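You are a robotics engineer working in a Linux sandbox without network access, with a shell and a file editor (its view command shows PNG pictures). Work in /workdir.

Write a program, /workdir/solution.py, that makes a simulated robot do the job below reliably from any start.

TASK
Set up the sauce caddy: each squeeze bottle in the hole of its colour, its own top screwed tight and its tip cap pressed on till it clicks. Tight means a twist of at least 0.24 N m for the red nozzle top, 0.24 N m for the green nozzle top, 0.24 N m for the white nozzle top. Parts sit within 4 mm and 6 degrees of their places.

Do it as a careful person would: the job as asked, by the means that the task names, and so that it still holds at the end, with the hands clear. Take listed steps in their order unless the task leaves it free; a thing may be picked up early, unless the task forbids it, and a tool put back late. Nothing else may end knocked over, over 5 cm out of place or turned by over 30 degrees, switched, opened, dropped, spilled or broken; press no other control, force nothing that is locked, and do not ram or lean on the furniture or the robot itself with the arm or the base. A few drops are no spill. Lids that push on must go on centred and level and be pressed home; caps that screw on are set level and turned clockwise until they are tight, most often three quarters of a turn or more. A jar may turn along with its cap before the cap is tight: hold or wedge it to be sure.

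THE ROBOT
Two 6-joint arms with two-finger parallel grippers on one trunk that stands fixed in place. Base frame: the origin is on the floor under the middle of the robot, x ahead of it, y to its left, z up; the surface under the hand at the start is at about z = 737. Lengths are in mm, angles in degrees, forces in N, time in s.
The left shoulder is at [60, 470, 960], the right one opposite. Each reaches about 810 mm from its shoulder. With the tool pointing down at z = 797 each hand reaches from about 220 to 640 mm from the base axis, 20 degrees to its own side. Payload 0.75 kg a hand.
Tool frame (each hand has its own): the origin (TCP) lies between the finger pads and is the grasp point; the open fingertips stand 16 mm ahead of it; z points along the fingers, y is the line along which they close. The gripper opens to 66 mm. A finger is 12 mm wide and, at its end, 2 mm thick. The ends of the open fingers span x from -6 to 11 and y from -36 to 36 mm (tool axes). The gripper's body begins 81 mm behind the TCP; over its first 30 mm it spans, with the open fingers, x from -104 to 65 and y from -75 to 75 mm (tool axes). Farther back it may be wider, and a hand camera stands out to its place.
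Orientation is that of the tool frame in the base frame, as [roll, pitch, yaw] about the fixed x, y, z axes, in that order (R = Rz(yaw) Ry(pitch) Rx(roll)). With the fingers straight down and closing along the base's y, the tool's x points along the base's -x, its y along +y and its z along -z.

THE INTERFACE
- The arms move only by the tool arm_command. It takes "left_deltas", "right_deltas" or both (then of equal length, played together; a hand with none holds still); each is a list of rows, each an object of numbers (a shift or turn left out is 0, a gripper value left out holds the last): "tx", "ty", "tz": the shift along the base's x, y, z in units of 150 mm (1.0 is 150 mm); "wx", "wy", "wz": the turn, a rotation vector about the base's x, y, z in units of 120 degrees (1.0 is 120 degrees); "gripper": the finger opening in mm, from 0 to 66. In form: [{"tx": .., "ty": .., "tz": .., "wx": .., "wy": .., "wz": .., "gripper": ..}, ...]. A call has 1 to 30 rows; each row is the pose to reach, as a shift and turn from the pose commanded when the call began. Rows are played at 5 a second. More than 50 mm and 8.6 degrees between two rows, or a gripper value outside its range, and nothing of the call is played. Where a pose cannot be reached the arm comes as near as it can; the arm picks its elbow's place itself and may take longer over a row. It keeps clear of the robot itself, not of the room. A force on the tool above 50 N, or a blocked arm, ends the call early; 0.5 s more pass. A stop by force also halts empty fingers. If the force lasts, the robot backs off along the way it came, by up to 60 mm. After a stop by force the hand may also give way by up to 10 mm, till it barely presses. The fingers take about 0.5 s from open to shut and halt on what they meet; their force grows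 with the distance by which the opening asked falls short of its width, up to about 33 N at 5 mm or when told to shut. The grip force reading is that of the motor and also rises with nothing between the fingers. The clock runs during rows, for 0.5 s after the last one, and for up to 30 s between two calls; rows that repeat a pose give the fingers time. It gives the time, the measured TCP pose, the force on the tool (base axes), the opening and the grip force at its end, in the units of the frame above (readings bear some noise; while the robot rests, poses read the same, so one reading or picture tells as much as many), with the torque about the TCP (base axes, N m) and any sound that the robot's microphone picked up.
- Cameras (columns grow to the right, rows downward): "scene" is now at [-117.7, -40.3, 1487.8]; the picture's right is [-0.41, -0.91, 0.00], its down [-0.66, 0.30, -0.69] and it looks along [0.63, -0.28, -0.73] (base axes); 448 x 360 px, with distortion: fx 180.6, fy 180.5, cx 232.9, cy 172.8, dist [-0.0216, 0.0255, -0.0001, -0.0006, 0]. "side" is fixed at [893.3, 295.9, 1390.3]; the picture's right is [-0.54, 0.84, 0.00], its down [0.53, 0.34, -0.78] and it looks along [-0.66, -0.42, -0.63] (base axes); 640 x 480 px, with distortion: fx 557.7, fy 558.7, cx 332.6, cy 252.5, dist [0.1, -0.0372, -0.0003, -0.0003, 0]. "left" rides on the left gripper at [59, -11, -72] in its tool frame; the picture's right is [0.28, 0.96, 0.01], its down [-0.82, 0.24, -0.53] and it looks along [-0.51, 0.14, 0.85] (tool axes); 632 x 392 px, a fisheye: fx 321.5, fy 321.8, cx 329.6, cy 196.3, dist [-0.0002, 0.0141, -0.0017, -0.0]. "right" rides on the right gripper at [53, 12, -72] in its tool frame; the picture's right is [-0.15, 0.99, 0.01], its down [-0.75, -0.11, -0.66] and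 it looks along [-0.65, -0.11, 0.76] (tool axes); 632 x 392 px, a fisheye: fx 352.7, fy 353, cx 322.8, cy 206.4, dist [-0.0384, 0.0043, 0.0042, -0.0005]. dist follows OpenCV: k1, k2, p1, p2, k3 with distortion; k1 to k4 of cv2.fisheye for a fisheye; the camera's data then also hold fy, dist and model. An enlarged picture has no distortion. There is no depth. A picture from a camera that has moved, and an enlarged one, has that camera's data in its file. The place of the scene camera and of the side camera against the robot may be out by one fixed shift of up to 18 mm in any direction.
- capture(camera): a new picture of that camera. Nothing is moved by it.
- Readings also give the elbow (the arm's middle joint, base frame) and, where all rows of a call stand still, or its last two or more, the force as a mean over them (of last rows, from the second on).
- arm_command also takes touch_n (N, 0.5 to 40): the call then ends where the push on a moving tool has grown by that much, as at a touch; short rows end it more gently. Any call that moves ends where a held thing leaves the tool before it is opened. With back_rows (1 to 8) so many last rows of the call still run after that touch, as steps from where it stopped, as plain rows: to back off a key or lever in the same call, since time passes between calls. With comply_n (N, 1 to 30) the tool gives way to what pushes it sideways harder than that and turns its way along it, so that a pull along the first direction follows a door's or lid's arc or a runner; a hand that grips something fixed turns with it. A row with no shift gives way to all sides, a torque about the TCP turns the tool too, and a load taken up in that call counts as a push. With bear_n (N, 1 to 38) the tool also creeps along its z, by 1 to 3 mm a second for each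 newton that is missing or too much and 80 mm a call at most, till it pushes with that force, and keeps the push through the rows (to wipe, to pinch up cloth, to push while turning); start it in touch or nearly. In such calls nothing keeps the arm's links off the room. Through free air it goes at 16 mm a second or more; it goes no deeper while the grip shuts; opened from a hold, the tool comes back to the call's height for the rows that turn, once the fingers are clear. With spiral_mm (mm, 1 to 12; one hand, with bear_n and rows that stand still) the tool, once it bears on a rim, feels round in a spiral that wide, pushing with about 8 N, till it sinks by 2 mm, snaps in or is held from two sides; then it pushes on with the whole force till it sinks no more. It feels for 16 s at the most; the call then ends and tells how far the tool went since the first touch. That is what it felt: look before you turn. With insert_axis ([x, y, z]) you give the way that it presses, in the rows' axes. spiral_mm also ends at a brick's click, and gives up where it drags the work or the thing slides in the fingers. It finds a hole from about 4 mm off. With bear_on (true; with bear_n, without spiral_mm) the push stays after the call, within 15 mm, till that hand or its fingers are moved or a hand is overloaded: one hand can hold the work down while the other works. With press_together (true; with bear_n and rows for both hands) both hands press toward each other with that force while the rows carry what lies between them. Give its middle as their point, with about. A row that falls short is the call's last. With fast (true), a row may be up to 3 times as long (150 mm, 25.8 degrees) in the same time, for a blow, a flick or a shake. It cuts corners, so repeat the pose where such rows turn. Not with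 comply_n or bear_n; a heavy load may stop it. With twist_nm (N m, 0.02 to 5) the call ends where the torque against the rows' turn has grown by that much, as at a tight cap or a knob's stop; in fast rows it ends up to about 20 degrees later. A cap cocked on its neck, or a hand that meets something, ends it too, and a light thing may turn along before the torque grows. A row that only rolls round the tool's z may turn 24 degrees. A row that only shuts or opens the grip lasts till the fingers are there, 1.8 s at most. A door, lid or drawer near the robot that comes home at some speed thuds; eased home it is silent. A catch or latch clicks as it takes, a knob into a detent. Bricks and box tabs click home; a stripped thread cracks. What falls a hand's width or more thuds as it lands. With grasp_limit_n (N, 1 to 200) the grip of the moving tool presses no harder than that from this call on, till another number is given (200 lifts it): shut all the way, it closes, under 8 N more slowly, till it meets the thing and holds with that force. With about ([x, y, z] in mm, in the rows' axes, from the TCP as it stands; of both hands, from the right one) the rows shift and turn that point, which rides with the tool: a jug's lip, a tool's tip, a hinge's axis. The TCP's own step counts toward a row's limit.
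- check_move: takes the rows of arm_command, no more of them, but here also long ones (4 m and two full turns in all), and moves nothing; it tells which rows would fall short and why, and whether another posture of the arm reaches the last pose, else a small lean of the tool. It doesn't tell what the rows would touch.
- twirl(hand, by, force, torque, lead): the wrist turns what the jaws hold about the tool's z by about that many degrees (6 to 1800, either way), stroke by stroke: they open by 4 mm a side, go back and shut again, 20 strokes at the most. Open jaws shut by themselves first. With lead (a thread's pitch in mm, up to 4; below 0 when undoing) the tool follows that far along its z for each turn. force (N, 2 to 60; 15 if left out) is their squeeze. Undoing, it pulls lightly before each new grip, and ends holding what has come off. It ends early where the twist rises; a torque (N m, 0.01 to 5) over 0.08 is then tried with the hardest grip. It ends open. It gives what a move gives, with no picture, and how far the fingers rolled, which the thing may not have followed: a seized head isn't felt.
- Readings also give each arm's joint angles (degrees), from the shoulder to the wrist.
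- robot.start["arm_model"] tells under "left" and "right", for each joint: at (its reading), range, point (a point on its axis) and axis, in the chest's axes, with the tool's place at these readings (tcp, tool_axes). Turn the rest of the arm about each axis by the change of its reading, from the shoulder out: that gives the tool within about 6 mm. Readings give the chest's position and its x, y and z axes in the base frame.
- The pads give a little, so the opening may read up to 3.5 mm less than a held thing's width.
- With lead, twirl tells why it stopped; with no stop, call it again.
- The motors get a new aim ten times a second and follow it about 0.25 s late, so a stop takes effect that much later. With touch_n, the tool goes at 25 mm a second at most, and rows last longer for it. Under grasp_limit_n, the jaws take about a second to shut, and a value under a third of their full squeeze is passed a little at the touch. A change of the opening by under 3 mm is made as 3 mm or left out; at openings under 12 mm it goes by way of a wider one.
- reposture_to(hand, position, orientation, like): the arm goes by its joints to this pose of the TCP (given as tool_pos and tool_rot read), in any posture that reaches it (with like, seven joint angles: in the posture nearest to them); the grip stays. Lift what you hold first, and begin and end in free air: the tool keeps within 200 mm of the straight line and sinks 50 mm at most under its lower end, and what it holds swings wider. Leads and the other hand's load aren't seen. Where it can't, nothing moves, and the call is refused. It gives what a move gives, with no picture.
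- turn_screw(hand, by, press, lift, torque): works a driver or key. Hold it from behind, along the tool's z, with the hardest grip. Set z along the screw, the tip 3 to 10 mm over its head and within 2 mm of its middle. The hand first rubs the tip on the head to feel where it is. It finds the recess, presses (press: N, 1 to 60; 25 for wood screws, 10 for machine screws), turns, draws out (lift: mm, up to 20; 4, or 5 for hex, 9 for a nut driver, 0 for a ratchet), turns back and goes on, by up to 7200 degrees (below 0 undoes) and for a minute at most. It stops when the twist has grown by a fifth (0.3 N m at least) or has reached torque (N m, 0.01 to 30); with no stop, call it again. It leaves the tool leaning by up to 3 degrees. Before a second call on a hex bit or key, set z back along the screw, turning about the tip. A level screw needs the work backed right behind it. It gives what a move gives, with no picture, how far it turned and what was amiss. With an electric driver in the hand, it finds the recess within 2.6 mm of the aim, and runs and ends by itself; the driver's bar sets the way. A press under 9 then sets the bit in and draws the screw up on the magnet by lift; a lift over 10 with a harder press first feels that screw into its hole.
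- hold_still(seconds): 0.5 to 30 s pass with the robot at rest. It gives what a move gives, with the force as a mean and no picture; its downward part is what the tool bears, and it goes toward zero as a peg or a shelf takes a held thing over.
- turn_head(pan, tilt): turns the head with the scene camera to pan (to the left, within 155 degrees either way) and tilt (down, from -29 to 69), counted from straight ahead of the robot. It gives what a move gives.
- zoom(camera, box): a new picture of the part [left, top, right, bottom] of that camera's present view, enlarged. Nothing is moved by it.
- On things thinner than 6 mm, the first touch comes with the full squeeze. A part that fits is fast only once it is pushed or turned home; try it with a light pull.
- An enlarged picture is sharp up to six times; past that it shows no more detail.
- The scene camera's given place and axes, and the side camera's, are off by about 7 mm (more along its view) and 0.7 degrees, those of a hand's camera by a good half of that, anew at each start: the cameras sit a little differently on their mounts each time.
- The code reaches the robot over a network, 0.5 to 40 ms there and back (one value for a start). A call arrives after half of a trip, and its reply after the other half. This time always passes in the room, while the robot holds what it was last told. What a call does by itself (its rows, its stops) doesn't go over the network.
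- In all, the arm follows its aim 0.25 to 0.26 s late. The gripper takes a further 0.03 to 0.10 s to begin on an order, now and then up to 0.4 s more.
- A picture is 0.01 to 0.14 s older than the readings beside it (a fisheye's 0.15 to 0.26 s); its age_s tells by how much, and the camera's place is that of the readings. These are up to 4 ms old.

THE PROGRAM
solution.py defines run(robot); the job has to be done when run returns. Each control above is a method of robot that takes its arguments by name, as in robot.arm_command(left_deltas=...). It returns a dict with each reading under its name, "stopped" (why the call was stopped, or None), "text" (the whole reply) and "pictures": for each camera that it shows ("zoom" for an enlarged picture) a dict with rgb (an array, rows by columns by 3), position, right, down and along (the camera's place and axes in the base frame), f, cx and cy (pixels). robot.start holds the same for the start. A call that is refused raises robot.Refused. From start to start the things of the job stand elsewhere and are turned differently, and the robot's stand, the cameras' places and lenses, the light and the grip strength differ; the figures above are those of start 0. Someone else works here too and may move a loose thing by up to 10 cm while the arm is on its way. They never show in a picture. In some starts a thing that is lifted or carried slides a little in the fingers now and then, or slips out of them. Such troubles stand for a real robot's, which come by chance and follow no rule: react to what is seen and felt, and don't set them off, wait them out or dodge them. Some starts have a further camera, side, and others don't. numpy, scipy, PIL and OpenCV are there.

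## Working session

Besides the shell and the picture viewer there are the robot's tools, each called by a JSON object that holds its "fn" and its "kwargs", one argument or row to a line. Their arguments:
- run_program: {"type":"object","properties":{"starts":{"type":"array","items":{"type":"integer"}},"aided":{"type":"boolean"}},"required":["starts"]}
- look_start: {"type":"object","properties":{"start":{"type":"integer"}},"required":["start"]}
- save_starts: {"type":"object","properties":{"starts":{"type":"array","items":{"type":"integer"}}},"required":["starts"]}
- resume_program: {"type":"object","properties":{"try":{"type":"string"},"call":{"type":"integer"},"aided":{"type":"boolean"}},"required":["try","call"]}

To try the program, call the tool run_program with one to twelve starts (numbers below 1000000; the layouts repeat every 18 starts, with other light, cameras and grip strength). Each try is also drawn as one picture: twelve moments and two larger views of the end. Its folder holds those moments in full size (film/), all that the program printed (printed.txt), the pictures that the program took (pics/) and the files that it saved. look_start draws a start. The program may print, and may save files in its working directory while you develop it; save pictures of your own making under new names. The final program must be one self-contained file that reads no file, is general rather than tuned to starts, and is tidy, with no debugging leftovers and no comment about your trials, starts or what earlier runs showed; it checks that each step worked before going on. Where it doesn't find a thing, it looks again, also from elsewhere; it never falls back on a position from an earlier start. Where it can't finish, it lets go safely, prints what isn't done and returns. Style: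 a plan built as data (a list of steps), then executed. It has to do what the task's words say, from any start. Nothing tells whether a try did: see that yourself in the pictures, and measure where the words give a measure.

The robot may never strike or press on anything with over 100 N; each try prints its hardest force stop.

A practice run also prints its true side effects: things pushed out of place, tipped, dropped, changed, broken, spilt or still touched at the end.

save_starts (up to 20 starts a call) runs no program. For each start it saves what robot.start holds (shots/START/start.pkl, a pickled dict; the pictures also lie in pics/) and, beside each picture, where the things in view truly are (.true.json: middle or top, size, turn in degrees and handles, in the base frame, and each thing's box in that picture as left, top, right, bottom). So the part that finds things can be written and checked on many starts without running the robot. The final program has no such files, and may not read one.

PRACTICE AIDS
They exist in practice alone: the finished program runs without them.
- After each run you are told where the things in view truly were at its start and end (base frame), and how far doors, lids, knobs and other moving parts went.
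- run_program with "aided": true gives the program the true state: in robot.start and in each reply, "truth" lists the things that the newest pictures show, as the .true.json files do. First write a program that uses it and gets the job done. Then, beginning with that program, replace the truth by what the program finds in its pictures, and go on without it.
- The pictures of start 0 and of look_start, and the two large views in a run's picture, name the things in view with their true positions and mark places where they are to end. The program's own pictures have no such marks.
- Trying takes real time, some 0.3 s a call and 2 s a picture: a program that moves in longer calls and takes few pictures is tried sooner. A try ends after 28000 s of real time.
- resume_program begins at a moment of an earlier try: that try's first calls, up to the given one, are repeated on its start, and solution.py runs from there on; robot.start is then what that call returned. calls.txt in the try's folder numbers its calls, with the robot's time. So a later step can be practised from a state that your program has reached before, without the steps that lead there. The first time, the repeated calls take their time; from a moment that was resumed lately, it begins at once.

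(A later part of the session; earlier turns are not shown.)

```bash
cd /workdir; cat dev/src/80_hand.py
```

```text
# ---------------------------------------------------------------- taking and putting

# heights and tilts of the fingers on the part, the point of the tool that goes there, and the openings
Grip = namedtuple("Grip", "heights tilts point opening release widths force")
GRIPS = {BOTTLE: Grip((98, 85, 70), (40, 20, 55, 70, 82, 0), (1.5, 0, 0), 66, 62, (44, 56), 200),
         TOP: Grip((8,), (0, 20, 35, 60, 85), (3, 0, 10), 62, 55, (40, 48), 22),
         CAP: Grip((10,), (90, 75, 60, 45), (3.2, 0, 10), 26, 24, (10, 20), 25)}
Way = namedtuple("Way", "cost arm postures")
LIFT = 25.0


def hold_at(shape, height, R):
    """The tool in the frame of a part that it holds."""
    return Pose(height * Z, R) @ Pose(np.negative(GRIPS[shape].point))


def spins(pose, hold, step=10):
    """The tool poses that hold a round thing in one way, all about its axis."""
    level = pose @ Pose(R=rz(heading((X if abs(pose.axis[2]) > 0.95 else -Z) @ pose.R)))
    return [level @ Pose(R=rz(spin)) @ hold for spin in range(0, 360, step)]


def lowest_tip(tool, opening):
    tips = Fingers.CORNERS[-1] + Y * opening / 2
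    return tool(np.r_[tips, tips * [1, -1, 1]])[:, 2].min()


def ground(height):
    return Solid(Pose(), (-3000, -3000, 0), (3000, 3000, height - 3))


def backed(tool, distance):
    return tool + -distance * tool.axis


def withdrawn(tool, shape):
    return backed(tool, 20 + 1.5 * shape.radius) + 12 * Z


def cheapest(ways):
    return min(filter(None, ways), key=lambda way: way[0], default=None)


class Handler(Surveyor):
    """Takes things and puts them down."""

    def hull(self, thing):
        """Points on a thing and on what it carries, in its own frame."""
        return np.vstack([(self.pose(thing).inv @ self.pose(part))(part.shape.hull)
                          for part in self.things if part.known and self.carried(part, thing)])

    def holds(self, thing, any_way=False):
        """The ways to hold a thing, as (cost, tool in the thing's frame); `any_way` adds those that can't fit it."""
        grip, hull = GRIPS[thing.shape], self.hull(thing)
        holds = [(i + 3 * j, hold_at(thing.shape, height, pointing(0, tilt, roll)))
                 for (i, height), (j, tilt), roll in product(enumerate(grip.heights), enumerate(grip.tilts), (0, 180))]
        if any_way and thing.shape is CAP:
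            holds += [(10, hold_at(CAP, 9, pointing(0, tilt, roll))) for tilt in (0, 25, 110, 135, 170) for roll in (0, 180)]
            holds += [(15, hold_at(CAP, 9, pointing(0, 90, roll))) for roll in (90, -90)]
        return [(cost, hold) for cost, hold in holds if min(Solid(hold, *box).distance(hull).min() for box in self.BODY) > 8]

    def reach_for(self, arm, shape, pose, hold, solids):
        """The best way to come up to a part, close on it and lift it: (cost, postures) or None."""
        opening, floor, candidates = GRIPS[shape].opening, underside(shape, pose), []
        for tool in spins(pose, hold):
            short = max(0, floor + 1.2 - lowest_tip(tool, opening))
            if short < max(0, -4 * tool.axis[2]) + 1e-6:
                tool = backed(tool, short / max(-tool.axis[2], 0.1))
                candidates.append((3 * short + 40 * abs(tool.R[2, 1]),
                                   [backed(tool, 25 + 1.5 * shape.radius), tool, tool + LIFT * Z]))
        return self.choose(arm, candidates, solids + [ground(floor)], opening)

    def bring_to(self, arm, shape, hold, seat, depth, solids, near=None):
        """The best way to bring a held part over its seat, lower it and draw back: (cost, postures) or None."""
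        candidates = [(40 * abs(tool.R[2, 1]), [tool + (depth + LIFT) * Z, tool, withdrawn(tool, shape)])
                      for tool in spins(seat, hold)]
        return self.choose(arm, candidates, solids, GRIPS[shape].release, near=near)

    def ways(self, arm, thing, seat=None, depth=0.0, any_way=False, more=(), without=()):
        """The ways in which an arm can take a thing and then bring it to a seat."""
        solids = self.obstacles(arm, [thing, *self.idle(), *without]) + list(more)
        for cost, hold in self.holds(thing, any_way):
            there = self.reach_for(arm, thing.shape, self.pose(thing), hold, solids)
            on = there and (self.bring_to(arm, thing.shape, hold, seat, depth, solids, there[1][1]) if seat else there)
            if on:
                yield Way(cost + there[0] + on[0], arm, there[1])

    def take(self, thing, way):
        """Closes a hand on a thing."""
        arm, grip, planned, middle = way.arm, GRIPS[thing.shape], self.pose(thing), self.middle(thing)
        self.make_room(arm)
        self.grip(arm, grip.opening)
        self.travel(arm, way.postures[0])
        self.find_again(arm, thing)
        now, shift = self.pose(thing), self.middle(thing) - middle
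        if norm(shift) > 15:
            raise Trouble(f"the {thing.name} has moved")
        goal = arm.tool(way.postures[1]).turned(swing(planned.axis, now.axis), middle) + shift
        goal = goal + max(0, underside(thing.shape, now) + 1.2 - lowest_tip(goal, grip.opening)) * Z
        self.glide(arm, backed(goal, 3), step=10)
        self.settle(arm, goal, 1.0, 1.2, 1.5)
        self.relax(arm)
        self.grip(arm, 0, grasp_limit_n=grip.force)
        self.expect_width(arm, thing)
        self.hand_over(thing, arm, 1.5, 3)

    def feels(self, arm, thing):
        """Whether the fingers stand as far apart as the thing is wide."""
        least, most = GRIPS[thing.shape].widths
        return least < arm.opening < most

    def expect_width(self, arm, thing):
        if not self.feels(arm, thing):
            raise Trouble(f"the {thing.name} is not between the fingers")

    def check_hold(self, arm, thing):
        """Measures how a thing sits in the fingers; gives how far it has slid."""
        self.expect_width(arm, thing)
        before = self.belief[thing]
        self.find_again(arm, thing, 1, 2)
        return norm(self.belief[thing].p - before.p) + angle(self.belief[thing].axis, before.axis)

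    def fetch(self, thing, arms, seat, depth=0.0, any_way=False):
        """Takes a thing and brings it over a seat; gives the arm that did it, or None if none of them can."""
        way = cheapest(way for arm in arms for way in self.ways(arm, thing, seat, depth, any_way))
        if way:
            self.take(thing, way)
            self.lift(way.arm, thing)
            self.carry(way.arm, thing, seat, depth)
            return way.arm

    def lift(self, arm, thing):
        """Raises a held thing clear of what it stood on or in."""
        local = self.pose(self.caddy).inv(self.pose(thing).p)
        depth = max(0, CADDY.PLATE - local[2]) if (np.abs(local[:2]) < (125, 45)).all() else 0
        self.glide(arm, self.pose(arm) + (depth + LIFT) * Z, step=12)
        self.check_hold(arm, thing)

    def carry(self, arm, thing, seat, depth):
        """Brings a held thing over a seat."""
        for _ in range(3):
            way = self.bring_to(arm, thing.shape, self.belief[thing].inv, seat + 2 * Z, depth, self.obstacles(arm),
                                self.posture(arm))
            if way is None:
                break
            self.travel(arm, way[1][0])
            if self.check_hold(arm, thing) < 10:
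                return
        raise Trouble(f"the {thing.name} sits badly in the fingers")

    def carrying(self, thing, place, axis):
        """The tool pose that brings a held thing's origin to a place and its axis into a direction."""
        pose = self.pose(thing)
        return self.pose(thing.parent).turned(swing(pose.axis, axis), pose.p) + (place - pose.p)

    def let_go(self, thing, parent):
        """Opens the hand and draws it back."""
        arm = thing.parent
        self.hand_over(thing, parent, 1, 1.5)
        self.relax(arm, max(GRIPS[thing.shape].release, arm.opening + 8), grasp_limit_n=200)
        self.glide(arm, withdrawn(self.pose(arm), thing.shape), step=12)

    def leave(self, thing):
        """Lets go of a thing that stands or lies on the board."""
        arm, pose = thing.parent, self.pose(thing)
        self.let_go(thing, self.floor)
        pose = resting(thing.shape, settled(thing.shape, pose.axis), support(self.board, pose(thing.shape.middle)))
        self.place(thing, self.floor, self.pose(self.floor).inv @ pose, [5, 5, 0.5, 0.3, 0.3, 10])
        return arm

    def set_down(self, thing, seat):
        """Lowers a thing that is held over a place on the board, and leaves it there."""
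        arm = thing.parent
        self.glide(arm, self.carrying(thing, seat.p + 6 * Z, seat.axis))
        self.settle(arm, self.carrying(thing, seat.p + 4 * Z, seat.axis), 4, 2, 1.5, Z, self.belief[thing].p, tries=2)
        gap = underside(thing.shape, self.pose(thing)) - underside(thing.shape, seat)
        self.glide(arm, self.pose(arm) + -(gap + 1.5) * Z, step=3)
        self.find_again(self.leave(thing), thing, 0.3, 0.2)

    def free_places(self, thing, cost):
        """Places on the board with room round them, the cheapest first."""
        points = level_grid(self.board, BOARD[0] - 35, BOARD[1] - 35, 22).reshape(-1, 3)
        room = np.min([Solid(self.pose(other), *solid).distance(points + 10 * Z) for other in self.things
                       if other.known and not self.carried(other, thing) for solid in other.shape.solids], 0)
        ranked = [(cost(point) + max(0, 110 - space) / 8 + self.whim * self.chance.random(), point)
                  for point, space in zip(points, room) if space > thing.shape.radius + 22]
        return [point for total, point in sorted(ranked, key=lambda item: item[0]) if total < math.inf]

    def seat_at(self, thing, point, arm):
        """How a part is best left at a point: upright, or a cap on its side as the arm meets it now."""
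        if thing.shape is not CAP:
            return Pose(point, self.board.R)
        swivel = heading(point - arm.shoulder) - heading(self.middle(thing) - arm.shoulder)
        return resting(CAP, rz(heading(self.pose(thing).axis) + swivel) @ ry(90), point)

    def takers(self, thing, without=()):
        return [arm for arm in self.arms if next(self.ways(arm, thing, any_way=True, without=without), None)]

    def get_at(self, thing):
        """The arms that can take a thing. What lies in their way is looked at from near, and moved if need be."""
        arms = self.takers(thing)
        others = [other for other in self.things[1:] if other.known and other.parent is self.floor and other is not thing]
        for other in sorted(others, key=lambda other: norm(self.middle(other) - self.middle(thing)))[:3]:
            if not arms and self.takers(thing, [other]):
                self.inspect(other)
                if not self.takers(thing) and self.takers(other):
                    self.shift(other, self.nearest_arm(self.middle(other)))
                arms = self.takers(thing)
        if not arms:
            raise Trouble(f"neither hand can get at the {thing.name}")
        return arms

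    def shift(self, thing, toward):
        """Moves a thing to a free place where an arm takes it with ease."""
        if not thing.inspected and thing.shape is not BOTTLE:
            self.inspect(thing)
        arms = self.get_at(thing)

        def cost(point):
            spans = {arm: norm((point - arm.shoulder)[:2]) for arm in self.arms}
            return abs(spans[toward] - 420) / 20 + max(0, 900 - spans[self.other(toward)]) / 15 \
                + min((max(0, spans[arm] - 570) / 5 for arm in arms), default=0)

        for point, arm in product(self.free_places(thing, cost)[:40], arms):
            seat = self.seat_at(thing, point, arm)
            if self.fetch(thing, [arm], seat, any_way=True):
                return self.set_down(thing, seat)
        raise Trouble(f"there is no place to move the {thing.name} to")

    def put_away(self, thing):
        """Frees the hand that holds a thing."""
        arm = thing.parent
        if not self.feels(arm, thing):
            self.hand_over(thing, self.floor)
            thing.known = False
        elif underside(thing.shape, self.board.inv @ self.pose(thing)) < 4:
            self.leave(thing)
        else:
            self.glide(arm, self.pose(arm) + 15 * Z)
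            self.lift(arm, thing)
            for point in self.free_places(thing, lambda point: norm(point - self.middle(thing)) / 20)[:60]:
                seat = self.seat_at(thing, point, arm)
                if self.bring_to(arm, thing.shape, self.belief[thing].inv, seat + 2 * Z, 0, self.obstacles(arm)):
                    self.carry(arm, thing, seat, 0)
                    return self.set_down(thing, seat)
            raise Trouble(f"there is no place to put the {thing.name} down")
```

```bash
cd /workdir; cat dev/src/85_fit.py dev/src/90_job.py
```

```text
# ---------------------------------------------------------------- putting the parts together

# heights on the base: where a part meets it, where it rests and where it is home; how near it must be set
Joint = namedtuple("Joint", "mouth rest home slack")
JOINTS = {TOP: Joint(132.0, 125.5, 119.2, 0.8), CAP: Joint(47.0, 37.2, 35.7, 0.5)}
PITCH, STROKE, OVERRUN = 4.0, 160.0, 45.0
TIGHT, FIRM = 0.36, 0.5  # N m as read at the wrist: the least that counts, and what is aimed at
# into a hole: the bottle's foot toward the robot, its height over the plate and its lean
ENTRY = [(-4, 6, 6), (-4, 2, 6), (-4, -2, 6), (-4, -3, 6), (-2, -3.5, 6), (0, -4, 6), (1.5, -5, 6), (3, -6, 5.5),
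         (2.5, -8, 4), (1.5, -11, 2), (0, -14, 0)]


class Fitter(Handler):
    """Sets, screws, presses and inserts."""

    def relative(self, thing, base):
        return self.pose(base).inv @ self.pose(thing)

    def sits_on(self, thing, base, height):
        """Whether a part sits straight on its base, at most that high."""
        pose = self.relative(thing, base)
        return norm(pose.p[:2]) < 2.5 and angle(pose.axis, Z) < 10 and pose.p[2] < height

    def set_on(self, thing, base):
        """Lowers a held top or cap onto its base and leaves it there."""
        arm, joint = thing.parent, JOINTS[thing.shape]

        def goal(height, offset=np.zeros(3)):
            return self.carrying(thing, self.pose(base)(height * Z) + offset, self.pose(base).axis)

        self.find_again(arm, base, 0.5, 0.3)
        for attempt in range(5):
            self.glide(arm, goal(joint.mouth + 7))
            self.check_hold(arm, thing)
            self.unsettle(base, 0.3, 0.2)
            self.sight(arm, base)
            self.settle(arm, goal(joint.mouth + 2.5), joint.slack, 1.5, 1.5, Z, self.belief[thing].p, tries=8)
            feel = [goal(joint.mouth - 3, (1 + attempt / 2) * rz(phi) @ X) for phi in range(0, 361, 60) if attempt]
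            self.trace(arm, [goal(joint.mouth - 1), goal(joint.mouth - 3), *feel, goal(joint.rest - 1)])
            self.check_hold(arm, thing)
            if self.sits_on(thing, base, joint.mouth - 3):
                break
        else:
            raise Trouble(f"the {thing.name} doesn't go onto the {base.name}")
        if not self.sits_on(thing, base, joint.rest + 1):
            self.glide(arm, goal(joint.rest - 1), step=3)
        self.let_go(thing, base)
        self.find_again(arm, base, 0.3, 0.2)
        self.find_again(arm, thing, 0.5, 1)
        if not self.sits_on(thing, base, joint.mouth - 2):
            raise Trouble(f"the {thing.name} doesn't sit on the {base.name}")

    def from_above(self, arm, pose, hold, solids, opening, rolls):
        """A posture a little over a part, from which the hand can come down on it and roll; or None."""
        way = self.choose(arm, [(0, [tool + 30 * Z, tool]) for tool in spins(pose, hold)], solids, opening)
        if way and self.room(arm, [np.r_[q[:5], roll] for q in way[1] for roll in rolls], solids, opening).min() > 3:
            return np.r_[way[1][0][:5], rolls[0]]

    def screw_start(self, arm, pose, solids):
        rolls = 20 * arm.sign - 100 + np.linspace(0, STROKE + OVERRUN, 12)
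        return self.from_above(arm, pose, Pose(17 * Z, pointing(0, 0)), solids, 60, rolls)

    def press_start(self, arm, pose, solids):
        return self.from_above(arm, pose, Pose((CAP.height + 16) * Z, pointing(0, 0)), solids, 30, [0])

    def screw(self, arm, top):
        """Turns a top clockwise, stroke by stroke, till it is down and tight."""
        bottle, joint = top.parent, JOINTS[TOP]
        start = self.screw_start(arm, self.pose(top), self.obstacles(arm, [top]))
        if start is None:
            raise Trouble(f"the {top.name} can't be turned where it is")
        self.grip(arm, 60)
        self.travel(arm, start)
        twist = 0.0
        for _ in range(10):
            self.unsettle(bottle, 0.5, 0.5)
            self.find_again(arm, top, 0.5, 0.7)
            self.sight(arm, bottle)
            if twist > TIGHT:
                break
            pose, tool = self.pose(top), self.pose(arm)
            goal = Pose(pose(17 * Z), swing(tool.axis, -self.pose(bottle).axis) @ tool.R)
            if norm(goal.p - tool.p) > 8:
                self.glide(arm, goal + 2 * Z)
            self.settle(arm, goal, 0.7, 1.5, 1.0, tries=4)
            twist = self.stroke(arm, top)
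            self.roll(arm, start[5] - arm.q[5])
        self.glide(arm, self.pose(arm) + 45 * Z, step=12)
        if twist <= TIGHT or not self.sits_on(top, bottle, joint.home + 2):
            raise Trouble(f"the {top.name} doesn't get tight")
        self.place(top, bottle, Pose(joint.home * Z), [0.15, 0.15, 0.3, 0.2, 0.2, 1])
        top.fastened = True

    def stroke(self, arm, top):
        """Grips a top, turns it as far as it goes in one stroke and lets go; gives the last twist."""
        self.relax(arm)
        self.grip(arm, 0, grasp_limit_n=200)
        self.expect_width(arm, top)
        start, twists = arm.q[5], [0.0]
        if self.roll(arm, STROKE, push=4, twist_nm=0.15)["stopped"]:
            while len(twists) < 16 and twists[-1] < FIRM and arm.q[5] - start < STROKE + OVERRUN:
                twists.append(self.roll(arm, 4, wait=2)[arm.side + "_torque"][2])
        sunk = min((arm.q[5] - start) * PITCH / 360, self.belief[top].p[2] - JOINTS[TOP].home)
        self.belief.nudge(top, np.r_[-sunk * Z, 0, 0, 0])
        self.grip(arm, 60)
        self.relax(arm)
        return twists[-1]

    def press(self, arm, cap):
        """Presses a cap home with the shut fingertips."""
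        top, joint = cap.parent, JOINTS[CAP]
        start = self.press_start(arm, self.pose(cap), self.obstacles(arm, [cap]))
        if start is None:
            raise Trouble(f"the {cap.name} can't be pressed where it is")

        def over(gap):
            return Pose(self.pose(cap)((CAP.height + gap) * Z), arm.tool(start).R) @ Pose([-3.6, 0, -16])

        self.grip(arm, 30)
        self.travel(arm, start)
        self.unsettle(top.parent, 0.5, 0.5)
        self.find_again(arm, top, 0.1, 0.1)
        self.find_again(arm, cap, 0.3, 1)
        self.glide(arm, over(7))
        self.grip(arm, 2)
        self.settle(arm, over(2), 1, 1.5, 1.5)
        clicks = self.clicks
        self.glide(arm, over(-2))
        force = self.push(arm, 36, lambda: self.clicks > clicks)
        self.glide(arm, self.pose(arm) + 25 * Z)
        self.grip(arm, 40)
        self.unsettle(top.parent, 1, 1)
        self.find_again(arm, top, 0.1, 0.1)
        self.find_again(arm, cap, 1, 1)
        most = joint.rest + 0.5 if self.clicks > clicks else (joint.rest + joint.home) / 2 * (force > 30)
        if not self.sits_on(cap, top, most):
            raise Trouble(f"the {cap.name} doesn't click")
        self.place(cap, top, Pose(joint.home * Z), [0.15, 0.15, 0.3, 0.5, 0.5, 1])
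        cap.fastened = True

    def push(self, arm, most, enough):
        """Pushes down harder and harder till it is enough, and eases off again; gives the last force."""
        q, rest, height = arm.q, arm.aim, arm.reading.p[2]
        last = arm.tool(rest)
        for force in range(4, most + 1, 4):
            aim = arm.tool(rest + arm.strain(q, -force * Z))
            stopped = self.command(arm, [last.gap(aim)] * 2)["stopped"]
            last = aim
            if stopped or enough() or arm.reading.p[2] < height - 7:
                break
        if not stopped:
            self.command(arm, [last.gap(arm.tool(rest)) * share for share in (0.5, 1, 1)])
        arm.lead = np.zeros(6)
        return force

    def insert(self, bottle):
        """Leans a held bottle's foot into its hole, rights it and lowers it to the bottom."""
        arm = bottle.parent
        toward = unit((arm.shoulder - self.pose(arm).p) * [1, 1, 0])

        def goal(shift, height, lean):
            return self.carrying(bottle, self.hole(bottle).p + shift * toward + height * Z,
                                 unit(Z + math.tan(math.radians(lean)) * toward))

        for _ in range(4):
            self.glide(arm, goal(0, LIFT, 0), step=10)
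            for back in goal(90, LIFT + 15, 0), goal(45, LIFT + 40, 0), goal(0, LIFT + 40, 0):
                path = self.line(arm, self.posture(arm), back, 15)
                if path and self.room(arm, path, self.obstacles(arm), load=self.load(arm)).min() > 10:
                    self.follow(arm, path)
                    break
            self.check_hold(arm, bottle)
            planned = self.hole(bottle).p
            self.find_again(arm, self.caddy, 1, 0.2)
            if norm(self.hole(bottle).p - planned) > 15:
                raise Trouble("the caddy has moved")
            self.glide(arm, goal(0, LIFT, 0), step=12)
            self.glide(arm, goal(-4, 9, 6), step=6)
            self.check_hold(arm, bottle)
            self.sight(arm, self.caddy)
            self.settle(arm, goal(*ENTRY[0]), 1.2, 2, 1.5, Z, self.belief[bottle].p, tries=3)
            self.trace(arm, [goal(*point) for point in ENTRY[1:]])
            self.check_hold(arm, bottle)
            if self.in_hole(bottle, -7):
                break
        else:
            raise Trouble(f"the {bottle.name} doesn't go into its hole")
        self.glide(arm, goal(0, -HOLE_DEPTH - 1, 0), step=5)
        self.let_go(bottle, self.caddy)
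        self.unsettle(self.caddy, [1.5, 1.5, 0], [0, 0, 0.5])
        self.find_again(arm, bottle, 1.5, 1)
        self.sight(arm, self.caddy)
        if not self.stowed(bottle):
            raise Trouble(f"the {bottle.name} doesn't stand in its hole")


# ---------------------------------------------------------------- the job

Step = namedtuple("Step", "title kit done act")
STEADYING = [(i + j, hold_at(BOTTLE, height, pointing(0, tilt)))
             for (i, height), (j, tilt) in product(enumerate((74, 70, 80)), enumerate((86, 81)))]
PATIENCE = 9  # failures that one bottle's steps may have


class Job(Fitter):
    """One hand steadies each bottle on the board while the other fits its top and cap; then it goes into the caddy."""

    def __init__(self, robot):
        super().__init__(robot)
        self.holder, self.worker = self.arms
        self.calibrated, self.staged, self.checked = set(), None, False

    # the first look

    def look_round(self):
        for arm in self.arms:
            self.park(arm)
        self.survey()
        for pan in -25, 25:
            if not self.caddy.known:
                self.survey(pan)
        if not self.caddy.known:
            raise Trouble("the caddy is not in sight")

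    def learn_arms(self):
        for arm in self.arms:
            if arm not in self.calibrated:
                self.calibrate(arm)
                self.calibrated.add(arm)
        self.look_round()
        tops = [self.middle(kit.top) for kit in self.kits.values() if kit.top.known]
        self.holder, self.worker = sorted(self.arms, key=lambda arm: -sum(norm(top - arm.shoulder) for top in tops))

    # the steps for one bottle

    def loose(self, kit):
        """The top and the cap as far as they are still to be fetched."""
        return [part for part, base in ((kit.top, kit.bottle), (kit.cap, kit.top)) if part.parent is not base]

    def find_parts(self, kit):
        for part in kit:
            if not part.known:
                self.search(part)

    def prepare_parts(self, kit):
        """Looks at the loose parts from near, and moves those that the working hand can't take as they lie."""
        for part in self.loose(kit):
            if not part.inspected:
                self.inspect(part)
                if not next(self.ways(self.worker, part, without=[kit.bottle]), None):
                    self.shift(part, self.worker)

    def steadying(self, kit, pose):
        """The way for the holding hand to a bottle at a pose, if the other hand can do all its work there."""
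        solids = self.obstacles(self.holder, [kit.bottle, self.worker])
        ways = [(cost, self.reach_for(self.holder, BOTTLE, pose, hold, solids)) for cost, hold in STEADYING]
        ways = sorted((Way(cost + way[0], self.holder, way[1]) for cost, way in ways if way), key=lambda way: way.cost)
        return next((way for way in ways[:3 if self.caution else 6] if self.workable(kit, pose, way.postures[1])), None)

    def workable(self, kit, pose, holding):
        """Whether the working hand can fetch, screw and press beside the holding arm's posture."""
        arm, top = self.worker, pose @ Pose(JOINTS[TOP].home * Z)
        seats = {TOP: pose @ Pose(JOINTS[TOP].rest * Z), CAP: top @ Pose(JOINTS[CAP].rest * Z)}
        more = self.arm_solids(self.holder, holding, 52) + [Solid(pose, *solid) for solid in BOTTLE.solids]
        solids = self.obstacles(arm, [*kit, self.holder]) + more
        if self.screw_start(arm, top, solids) is None or self.press_start(arm, seats[CAP], solids) is None:
            return False
        for part in self.loose(kit):
            more += [Solid(top, *solid) for solid in TOP.solids if part is kit.cap]
            if not next(self.ways(arm, part, seats[part.shape], 10, more=more, without=[kit.bottle]), None):
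                return False
        return True

    def suits(self, kit, pose):
        with self.cautious():
            return self.steadying(kit, pose)

    def work_cost(self, point):
        near, far = (norm((point - arm.shoulder)[:2]) for arm in (self.worker, self.holder))
        return math.inf if near > 535 or far > 760 else abs(near - 440) / 12 + max(0, far - 640) / 10

    def stage(self, kit):
        """Stands a bottle where both hands can work on it."""
        small = [part for other in self.kits.values() for part in self.loose(other) if part.known]
        span = {part: norm(self.middle(part) - self.holder.shoulder) for part in small}
        small = sorted((part for part in small if span[part] < 830 or part in kit), key=span.get)
        while not self.try_staging(kit):
            if not small:
                raise Trouble(f"there is no place to work on the {kit.bottle.name}")
            self.shift(small.pop(0), self.worker)
        self.staged = kit

    def try_staging(self, kit):
        bottle, pose = kit.bottle, self.pose(kit.bottle)
        if angle(pose.axis, Z) < 3 and self.work_cost(pose.p) < 7 and self.suits(kit, pose):
            return True
        arms = self.get_at(bottle)
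        for point in self.free_places(bottle, self.work_cost)[:16]:
            seat = Pose(point, self.board.R)
            if self.suits(kit, seat) and self.fetch(bottle, arms, seat):
                self.set_down(bottle, seat)
                return True
        return False

    def steady(self, kit):
        way = self.steadying(kit, self.pose(kit.bottle))
        if way is None:
            raise Trouble(f"the {kit.bottle.name} can't be held where it stands")
        self.take(kit.bottle, way)
        self.check_hold(self.holder, kit.bottle)

    def put_on(self, part, base):
        joint = JOINTS[part.shape]
        if not self.fetch(part, [self.worker], self.pose(base) @ Pose(joint.rest * Z), joint.mouth - joint.rest):
            raise Trouble(f"there is no way to bring the {part.name} to the {base.name}")
        self.set_on(part, base)

    def stow(self, kit):
        bottle = kit.bottle
        if bottle.parent is self.holder:
            self.park(self.worker)
            self.find_again(self.leave(bottle), bottle, 0.3, 0.2)
        seat = self.hole(bottle) @ Pose(-HOLE_DEPTH * Z)
        if not self.fetch(bottle, self.arms, seat, HOLE_DEPTH):
            self.shift(bottle, self.nearest_arm(seat.p))
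            if not self.fetch(bottle, self.arms, seat, HOLE_DEPTH):
                raise Trouble(f"there is no way to bring the {bottle.name} to its hole")
        self.insert(bottle)
        self.checked = False

    # when a step has failed, and at the end

    def clear_hands(self):
        """Puts down what is held, draws the hands back and parks them."""
        self.staged = None
        for arm in self.worker, self.holder:
            if self.held(arm):
                self.put_away(self.held(arm))
            elif not self.parked(arm):
                self.grip(arm, min(66, arm.opening + 14), grasp_limit_n=200)
                path = self.line(arm, self.posture(arm), backed(self.pose(arm), 40) + 15 * Z, 12)
                if path and self.room(arm, path[-1], self.obstacles(arm)) > 10:
                    self.follow(arm, path)
            self.park(arm)

    def start_over(self):
        self.clear_hands()
        self.look_round()
        self.checked = True


def make_plan(job):
    """All steps in their order. Each can tell whether it is done, so the plan can be taken up again anywhere."""
    def steps_for(colour):
        kit = bottle, top, cap = job.kits[colour]
        return [
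            Step(f"prepare the {colour} top and cap", kit, lambda: all(part.inspected for part in job.loose(kit)),
                 lambda: job.prepare_parts(kit)),
            Step(f"stand the {colour} bottle at a work place", kit, lambda: cap.fastened or job.staged is kit,
                 lambda: job.stage(kit)),
            Step(f"hold the {colour} bottle", kit, lambda: cap.fastened or bottle.parent is job.holder,
                 lambda: job.steady(kit)),
            Step(f"set the {colour} top on", kit, lambda: top.parent is bottle, lambda: job.put_on(top, bottle)),
            Step(f"screw the {colour} top tight", kit, lambda: top.fastened, lambda: job.screw(job.worker, top)),
            Step(f"set the {colour} cap on", kit, lambda: cap.parent is top, lambda: job.put_on(cap, top)),
            Step(f"press the {colour} cap home", kit, lambda: cap.fastened, lambda: job.press(job.worker, cap)),
            Step(f"put the {colour} bottle into its hole", kit, lambda: job.stowed(bottle), lambda: job.stow(kit))]

    plan = [Step("learn how the arms truly stand", None, lambda: len(job.calibrated) == 2, job.learn_arms)]
    plan += [Step(f"find the {colour} parts", kit, lambda kit=kit: all(part.known for part in kit),
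                  lambda kit=kit: job.find_parts(kit)) for colour, kit in job.kits.items()]
    for colour in sorted(job.holes, key=lambda colour: abs(job.holes[colour][0])):
        plan += steps_for(colour)
    return plan + [Step("clear the hands and look the work over", None, lambda: job.checked, job.start_over)]


def attempt(job, act):
    """Runs an action; gives whether it worked."""
    try:
        act()
        return True
    except (Trouble, job.robot.Refused) as trouble:
        print("trouble:", trouble)
        return False


def execute(job, plan):
    """Does the first open step again and again. A bottle that keeps failing waits for the others."""
    failures = Counter()
    while True:
        steps = [step for step in plan if failures[step.kit] < PATIENCE and not step.done()]
        if not steps or failures[None] >= PATIENCE:
            return
        step = min(steps, key=lambda step: failures[step.kit] // 3 if step.kit else 0)
        job.whim = 3.0 * failures[step.kit]
        print(step.title)
        if not attempt(job, step.act):
            failures[step.kit] += 1
            while failures[None] < PATIENCE and not attempt(job, job.start_over):
                failures[None] += 1
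                job.whim += 3.0


def run(robot):
    job = Job(robot)
    if not any(attempt(job, job.look_round) for _ in range(3)):
        print("not done: nothing was moved, since the work was not found")
        return
    plan = make_plan(job)
    execute(job, plan)
    attempt(job, job.clear_hands)
    undone = [step.title for step in plan if not step.done()]
    print("not done: " + "; ".join(undone) if undone else "all three bottles stand in the caddy, closed and capped")
```

```bash
cd /workdir; cat dev/src/dbg.py dev/src/dbgrun.py dev/build.sh dev/mockall.sh; cat dev/mock.py
```

```text
# ---- dev only
import pickle, time
np.set_printoptions(precision=2, suppress=True, linewidth=200)
class Logged:
    def __init__(s, robot):
        s.robot, s.start, s.Refused = robot, robot.start, robot.Refused; s.state = {}; s.truth = {}; s.n = 0; s.rec('start', {}, robot.start)
    def rec(s, name, kw, r):
        s.state.update({k: v for k, v in r.items() if k.startswith(('left', 'right', 'time'))})
        s.truth.update({t['name']: t for t in r.get('truth') or []}); s.last_truth = {t['name']: t for t in r.get('truth') or []}
        d = {k: v for k, v in r.items() if k != 'pictures'}
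        d['pictures'] = {c: {k: (cv2.imencode('.png', v[..., ::-1])[1] if k == 'rgb' else v) for k, v in p.items()} for c, p in r.get('pictures', {}).items()}
        d['state'] = dict(s.state)
        with open('log.pkl', 'ab') as f: pickle.dump((name, kw, d), f)
    def __getattr__(s, name):
        def f(**kw):
            s.n += 1; r = getattr(s.robot, name)(**kw); s.rec(name, kw, r)
            ex = [l for l in r['text'].split('\n') if l and not l.startswith(('left_', 'right_', 'chest', 'head', 'time_s', 'left joints', 'right joints'))] if name not in ('zoom', 'capture') else []
            if r.get('stopped') or ex: LOG('  #%d' % s.n, name, r.get('stopped'), ex)
            return r
        return f
def LOG(*a):
    with open('log.txt', 'a') as f: f.write(' '.join(map(str, a)) + '\n')
_locate, _observe, _measure = locate, Belief.observe, Rig.measure
DBG = {}
def locate(view, shape, colour, guess, doubt, covers=(), turns=None):
    DBG['args'] = a = view, shape, colour, guess, doubt, covers, turns; DBG['fit'] = _locate(*a); return DBG['fit']
def observe(s, *a):
    DBG['surprise'] = _observe(s, *a); return DBG['surprise']
Belief.observe = observe
def measure(s, view, shape, colour, where, *a, **k):
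    DBG['surprise'] = -1; t0 = time.process_time(); r = _measure(s, view, shape, colour, where, *a, **k); f = DBG['fit']; guess = DBG['args'][3]
    DBG['k'] = DBG.get('k', 0) + 1; nm = next((t.name for t in s.things if t.shape is shape and t.colour == colour), type(shape).__name__)
    im = np.ascontiguousarray(view.rgb[..., ::-1])
    for pose, col, rad in ((guess, (255, 100, 0), 6), (f.pose, (0, 255, 255) if r else (0, 0, 255), 10)):
        px = view.trace(shape.contour(pose, view.eye), DBG['args'][5])[1]
        for u in px[view.shows(px)]: cv2.circle(im, (int(u[0] * 8), int(u[1] * 8)), rad, col, -1, cv2.LINE_AA, 3)
    txt = 'v%03d #%d %s %s %s %.2f n%d s%.1f' % (DBG['k'], s.robot.n, view.arm.side if view.arm else 'scene', nm, 'ok' if r else 'FAIL', f.score, f.count, DBG['surprise'])
    cv2.putText(im, txt, (4, 20), 0, .6, (0, 0, 0), 4); cv2.putText(im, txt, (4, 20), 0, .6, (255, 255, 0), 1); cv2.imwrite('v%03d.jpg' % DBG['k'], im)
    with open('fits.pkl', 'ab') as fh:
        pickle.dump(dict(k=DBG['k'], n=s.robot.n, name=nm, colour=colour, cam=(view.pose.p, view.pose.R), guess=(guess.p, guess.R), fit=(f.pose.p, f.pose.R), doubt=DBG['args'][4], score=f.score, ok=bool(r),
                         covers=[(next((n for n, v in globals().items() if v is sh), getattr(sh,'opening',None)), p.p, p.R) for sh, p in DBG['args'][5]], turns=DBG['args'][6],
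                         shape=next((n for n, v in globals().items() if v is shape), None)), fh)
    LOG('   ', txt, 'moved', centred(shape, guess).gap(centred(shape, f.pose)).round(1), 'd%.0f' % norm(f.pose(shape.middle) - view.eye), '%.1fs' % (time.process_time() - t0))
    return r
Rig.measure = measure

_settle=Rig.settle
def settle(s,arm,pose,across,along,tilt,axis=None,point=(0,0,0),tries=6):
    n0=s.robot.n; g0=(s.pose(arm)@Pose(point)).gap(pose@Pose(point)); r=_settle(s,arm,pose,across,along,tilt,axis,point,tries)
    LOG('    settle',arm.side,(across,along,tilt),g0[:3].round(1),'->',(s.pose(arm)@Pose(point)).gap(pose@Pose(point)).round(1),'in',s.robot.n-n0,'miss %.1f'%r); return r
Rig.settle=settle
import io, base64, zlib, copy
def _ids(): return {id(v):k for k,v in globals().items() if isinstance(v,(Lathe,Caddy)) or (isinstance(v,type) and v.__module__==Pose.__module__)}
def dump(rig,*more):
    ids=_ids()
    class Pk(pickle.Pickler):
        def persistent_id(s,o): return 'robot' if isinstance(o,Logged) else 'none' if isinstance(o,np.ndarray) and o.size>60000 else ids.get(id(o))
    b=io.BytesIO(); Pk(b).dump((rig,rig.robot.n,rig.robot.truth,DBG.get('k',0))+more); open('ck_%d.txt'%rig.robot.n,'w').write('CK=%r\n'%base64.b64encode(zlib.compress(b.getvalue())))
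    LOG('checkpoint',rig.robot.n)
def restore(robot):
    rb=Logged(robot)
    class Up(pickle.Unpickler):
        def persistent_load(s,k): return rb if k=='robot' else None if k=='none' else globals()[k]
    rig,rb.n,rb.truth,DBG['k'],*more=Up(io.BytesIO(zlib.decompress(base64.b64decode(CK)))).load(); return (rig,*more)

NAMES={BOTTLE:'%s squeeze bottle',TOP:'%s nozzle top',CAP:'%s tip cap'}
def now(job): return '#%d t%.0f'%(job.robot.n,job.robot.state.get('time_s',0))
def err(job,thing):
    t=job.robot.last_truth.get('wooden sauce caddy' if thing.shape is CADDY else NAMES[thing.shape]%thing.colour)
    if t and 'centre' in t: return 'err %s tilt %s/%.1f'%((job.pose(thing)([0,0,33] if thing.shape is CADDY else thing.shape.middle)-t['centre']).round(1),t.get('tilt'),angle(job.pose(thing).axis,Z))
    return ''
def traced(cls,name,before=None,after=None):
    f=getattr(cls,name)
    def g(s,*a,**k):
        if before: LOG('  '+now(s),name,before(s,*a,**k))
        r=f(s,*a,**k)
        if after: LOG('  '+now(s),name,'->',after(s,r,*a,**k))
        return r
    setattr(cls,name,g)
def rel(P): return '%s lean %.1f'%(P.p.round(1),angle(P.axis,Z))
traced(Handler,'take',lambda s,t,w:'%s %s c%.0f q%s tilt %.0f'%(t.name,w.arm.side,w.cost,w.postures[1].round(),angle(w.arm.tool(w.postures[1]).axis,-Z)),lambda s,r,t,w:'width %.1f'%w.arm.opening)
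traced(Handler,'shift',lambda s,t,w:t.name)
traced(Handler,'let_go',lambda s,t,p:'%s at %s q%s'%(t.name,rel(s.pose(p).inv@s.pose(t)),t.parent.q.round()))
traced(Handler,'check_hold',None,lambda s,r,a,t:'%s slid %.1f mid %s ax %s w%.1f'%(t.name,r,s.belief[t](t.shape.middle).round(1),s.belief[t].axis.round(2),a.opening))
traced(Fitter,'sits_on',None,lambda s,r,t,b,h:'%s %s %s (<%.1f)'%(r,t.name,rel(s.relative(t,b)),h))
traced(Fitter,'stroke',None,lambda s,r,a,t:'twist %.2f q5 %.0f h %.1f'%(r,a.q[5],s.belief[t].p[2]))
traced(Fitter,'push',None,lambda s,r,a,*x:'F %d clicks %d'%(r,s.clicks))
traced(Surveyor,'seek',None,lambda s,r,v,t:'%s %s %s %s'%(t.name,r,r and s.middle(t).round(),r and err(s,t)))
traced(Surveyor,'inspect',None,lambda s,r,t:'%s %s ax %s'%(t.name,s.middle(t).round(),s.pose(t).axis.round(2)))
traced(Surveyor,'calibrate',None,lambda s,r,a:'%s %s'%(a.side,s.belief[a,'error']))
traced(Planner,'travel',None,lambda s,r,a,g:'%s %s'%(a.side,g.round()))
_sight=Rig.sight
def sight(s,arm,thing,**k):
    r=_sight(s,arm,thing,**k); e=err(s,thing)
    if e: LOG('       ',e)
    return r
Rig.sight=sight
_trace=Rig.trace
def trace(s,arm,poses):
    r=_trace(s,arm,poses); t=s.held(arm)
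    LOG('  '+now(s),'trace short by',s.pose(arm).gap(poses[-1]).round(1),'F',r[arm.side+'_force'],'hole '+rel(s.hole(t).inv@s.pose(t)) if t and t.shape is BOTTLE else ''); return r
Rig.trace=trace
_roll=Rig.roll
def roll(s,arm,degrees,*a,**k):
    q=arm.q[5]; r=_roll(s,arm,degrees,*a,**k); o=s.other(arm).side
    if degrees>0: LOG('     roll %.0f got %.1f Tz %.2f other %.2f Fz %.0f'%(degrees,arm.q[5]-q,r[arm.side+'_torque'][2],r[o+'_torque'][2],r[arm.side+'_force'][2]))
    return r
Rig.roll=roll
_print=print; JOB=[]
def print(*a):
    m=' '.join(map(str,a)); LOG('==',now(JOB[0]),m)
    if m.startswith(('trouble','not done','all three')):
        _print(now(JOB[0]),m[:150])
        if m.startswith('trouble'):
            DBG['troubles']=DBG.get('troubles',0)+1
            if DBG['troubles']>=MAX_TROUBLES: raise SystemExit
    else: dump(JOB[0])
_init=Job.__init__
def init(s,robot): _init(s,robot); JOB.append(s)
Job.__init__=init
_run=run; MAX_TROUBLES=4
def run(robot):
    try:
        if 'CK' in globals():
            job,=restore(robot); JOB.append(job); plan=make_plan(job); execute(job,plan); attempt(job,job.clear_hands); print('not done:',[s.title for s in plan if not s.done()])
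        else: _run(Logged(robot))
    except SystemExit: _print('gave up')
    except Exception:
        import traceback; LOG(traceback.format_exc()); _print(traceback.format_exc()[-400:])
#!/bin/bash
# build.sh final | dbg [extra files...]
cd /workdir
case "$1" in
  final) cat dev/src/[1-9][0-9]_*.py > solution.py ;;
  dbg) shift; cat dev/src/[1-9][0-9]_*.py dev/src/dbg.py dev/src/dbgrun.py "$@" > solution.py ;;
esac
python3 -m py_compile solution.py && wc -l solution.py
#!/bin/bash
export OMP_NUM_THREADS=1 OPENBLAS_NUM_THREADS=1
for s in ${STARTS:-0 1 2 3 4 5 6 7 8 9 10 11 12 13 14 15 16 17}; do echo $s; done | xargs -P2 -I{} sh -c "python3 /workdir/dev/mock.py {} quick $* 2>&1 | tail -3 | cut -c1-420"
"""kinematic dry run: python3 dev/mock.py START [flip] (no pictures; every sighting succeeds)"""
import sys,os,pickle,json,glob,numpy as np,time,types
s=int(sys.argv[1]); flip='flip' in sys.argv; verbose='v' in sys.argv
G={}
for _f in sorted(glob.glob('/workdir/dev/src/[1-9][0-9]_*.py')): exec(compile(open(_f).read(),_f,'exec'),G)
globals().update({k:v for k,v in G.items() if not k.startswith('__')})
np.set_printoptions(precision=0,suppress=True,linewidth=200)
st=pickle.load(open(f'/workdir/shots/{s}/start.pkl','rb')); T={}
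for f in glob.glob(f'/workdir/shots/{s}/pics/*.true.json'):
    T.update({t['name']:t for t in json.load(open(f))['things'] if 'size' in t})
NAMES={BOTTLE:'%s squeeze bottle',TOP:'%s nozzle top',CAP:'%s tip cap'}
J={}; rows_n=[0,0]
class Fake:
    class Refused(Exception): pass
    def __init__(s): s.start=st; s.r={k:v for k,v in st.items() if k not in('pictures','truth')}; s.r['text']=''; s.r['stopped']=None; s.arms={h:Arm(h,st) for h in('left','right')}; s.q={h:a.q for h,a in s.arms.items()}
    def arm_command(s,**kw):
        job=J['job']; ex={}; rows_n[1]+=1
        for h,a in s.arms.items():
            P0=a.tool(s.q[h]); last=np.zeros(6); rows=kw.get(h+'_deltas',[]); assert len(rows)<=30; rows_n[0]+=len(rows)
            for row in rows:
                d=np.array([row.get(k,0) for k in('tx','ty','tz','wx','wy','wz')])*np.repeat([150,120],3); g=P0.nudged(last).gap(P0.nudged(d)); last=d
                assert norm(g[:3])<=50 and (norm(g[3:])<=8.6 or norm(g[:3])<1e-3 and norm(g[3:])<24),g
                q=a.nearest(P0.nudged(d),s.q[h],0); s.q[h]=s.q[h] if q is None else q
                if 'gripper' in row:
                    w=row['gripper']; assert 0<=w<=66,w
                    if w==0: t=min(job.things[1:],key=lambda t:norm(job.middle(t)+(20*job.pose(t).axis if t.shape is BOTTLE else 0)-P0.p)); w=2*t.shape.radius-2
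                    s.r[h+'_grip_width']=w
            P=a.tool(s.q[h]); s.r[h+'_tool_pos']=list(P.p); s.r[h+'_tool_rot']=to_angles(P.R); s.r[h+'_joint angles']=list(np.insert(s.q[h]*a.signs,2,0)); s.r[h+'_torque']=[0,0,.6]
            if rows and 'twist_nm' in kw and job.belief[job.staged.top].p[2]<121: ex['stopped']='twist'
        return dict(s.r,**ex)
    def __getattr__(s,n): return lambda **kw: dict(s.r,pictures={'zoom':st['pictures']['scene']})
Arm.softness=lambda s,q:(np.zeros(6),np.zeros(6)); Arm.strain=lambda s,q,f:np.zeros(6)
Rig.sight=Rig.sight_fingers=Surveyor.confirm=Rig.check=lambda s,*a,**k:True
Surveyor.panorama=lambda s,*a:types.SimpleNamespace(arm=None)
b=T['yellow drying board']; G['find_board']=lambda v,h:Pose(np.array(b['centre'])+[0,0,5],rz(b['yaw']))
def push(s,arm,most,enough): s.clicks+=1; return 16
Fitter.push=push
def seek(s,view,thing):
    t=T.get('wooden sauce caddy' if thing is s.caddy else NAMES[thing.shape]%thing.colour)
    if t is None: print('  missing',thing.name); t=dict(centre=[300,-330,b['centre'][2]+5+(7 if thing.shape is CAP else 23.5)],yaw=0,size=[0,0,47])
    R=rz(t['yaw']+180*flip)@ry(90) if thing.shape is CAP else rz(t['yaw']); P=Pose(np.array(t['centre'],float)-R@([0,0,33] if thing is s.caddy else thing.shape.middle),R)
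    if thing is s.caddy: s.holes=dict(zip(COLOURS,CADDY.HOLES))
    elif t.get('tilt',0) in(0,90): P=resting(thing.shape,R,support(s.board,P(thing.shape.middle)))
    s.place(thing,s.floor,s.pose(s.floor).inv@P,[1]*6); return True
Surveyor.seek=seek
Rig.picture=lambda s,*a:None
G['locate']=lambda view,shape,colour,pose,*a:Fit(pose,.8,None,99)
_init=Job.__init__
def init(s,r): _init(s,r); J['job']=s; s.belief.values[s.floor]=Pose([440,0,b['centre'][2]+5])
Job.__init__=init
out=[]
def P(*a):
    m=' '.join(map(str,a))
    if verbose: print('%5.0f'%(time.process_time()-t0),m)
    elif m.startswith(('trouble','not done','all three')): out.append(m)
G['print']=P
def wrap_(cls,name,fmt):
    f=getattr(cls,name)
    def g(s,*a,**k):
        m=fmt(s,*a,**k)
        if verbose: print('        ',name,m)
        elif name=='shift': out.append('shift '+m)
        return f(s,*a,**k)
    setattr(cls,name,g)
wrap_(Handler,'take',lambda s,t,w:'%s %s c%.0f q%s tilt %.0f'%(t.name,w.arm.side,w.cost,w.postures[1],angle(w.arm.tool(w.postures[1]).axis,-Z)))
wrap_(Handler,'shift',lambda s,t,w:t.name); wrap_(Handler,'let_go',lambda s,t,p:'%s at %s q%s'%(t.name,s.pose(t).p,t.parent.q))
import collections
why=collections.Counter(); _st=Job.workable
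def steadying(s,kit,pose,h):
    line=[0]
    def tr(f,e,a):
        if f.f_code is not _st.__code__: return None
        def loc(f,e,a):
            if e=='return': line[0]=(f.f_lineno,getattr(f.f_locals.get('part'),'name',''))
            return loc
        return loc
    if 'why' in sys.argv: sys.settrace(tr)
    r=_st(s,kit,pose,h); sys.settrace(None)
    if 'why' in sys.argv: print('      steadying',pose.p,bool(r),line[0])
    return r
Job.workable=steadying
if verbose or 'quick' in sys.argv: G['PATIENCE']=2
if os.environ.get('HOOK'): exec(open(os.environ['HOOK']).read())
t0=time.process_time(); G['run'](Fake()); print(s,'flip'*flip,'cpu %.0fs'%(time.process_time()-t0),'robot %.0fs'%(rows_n[0]*.2+rows_n[1]*.5),'calls',rows_n[1],'|',' | '.join(out))
```

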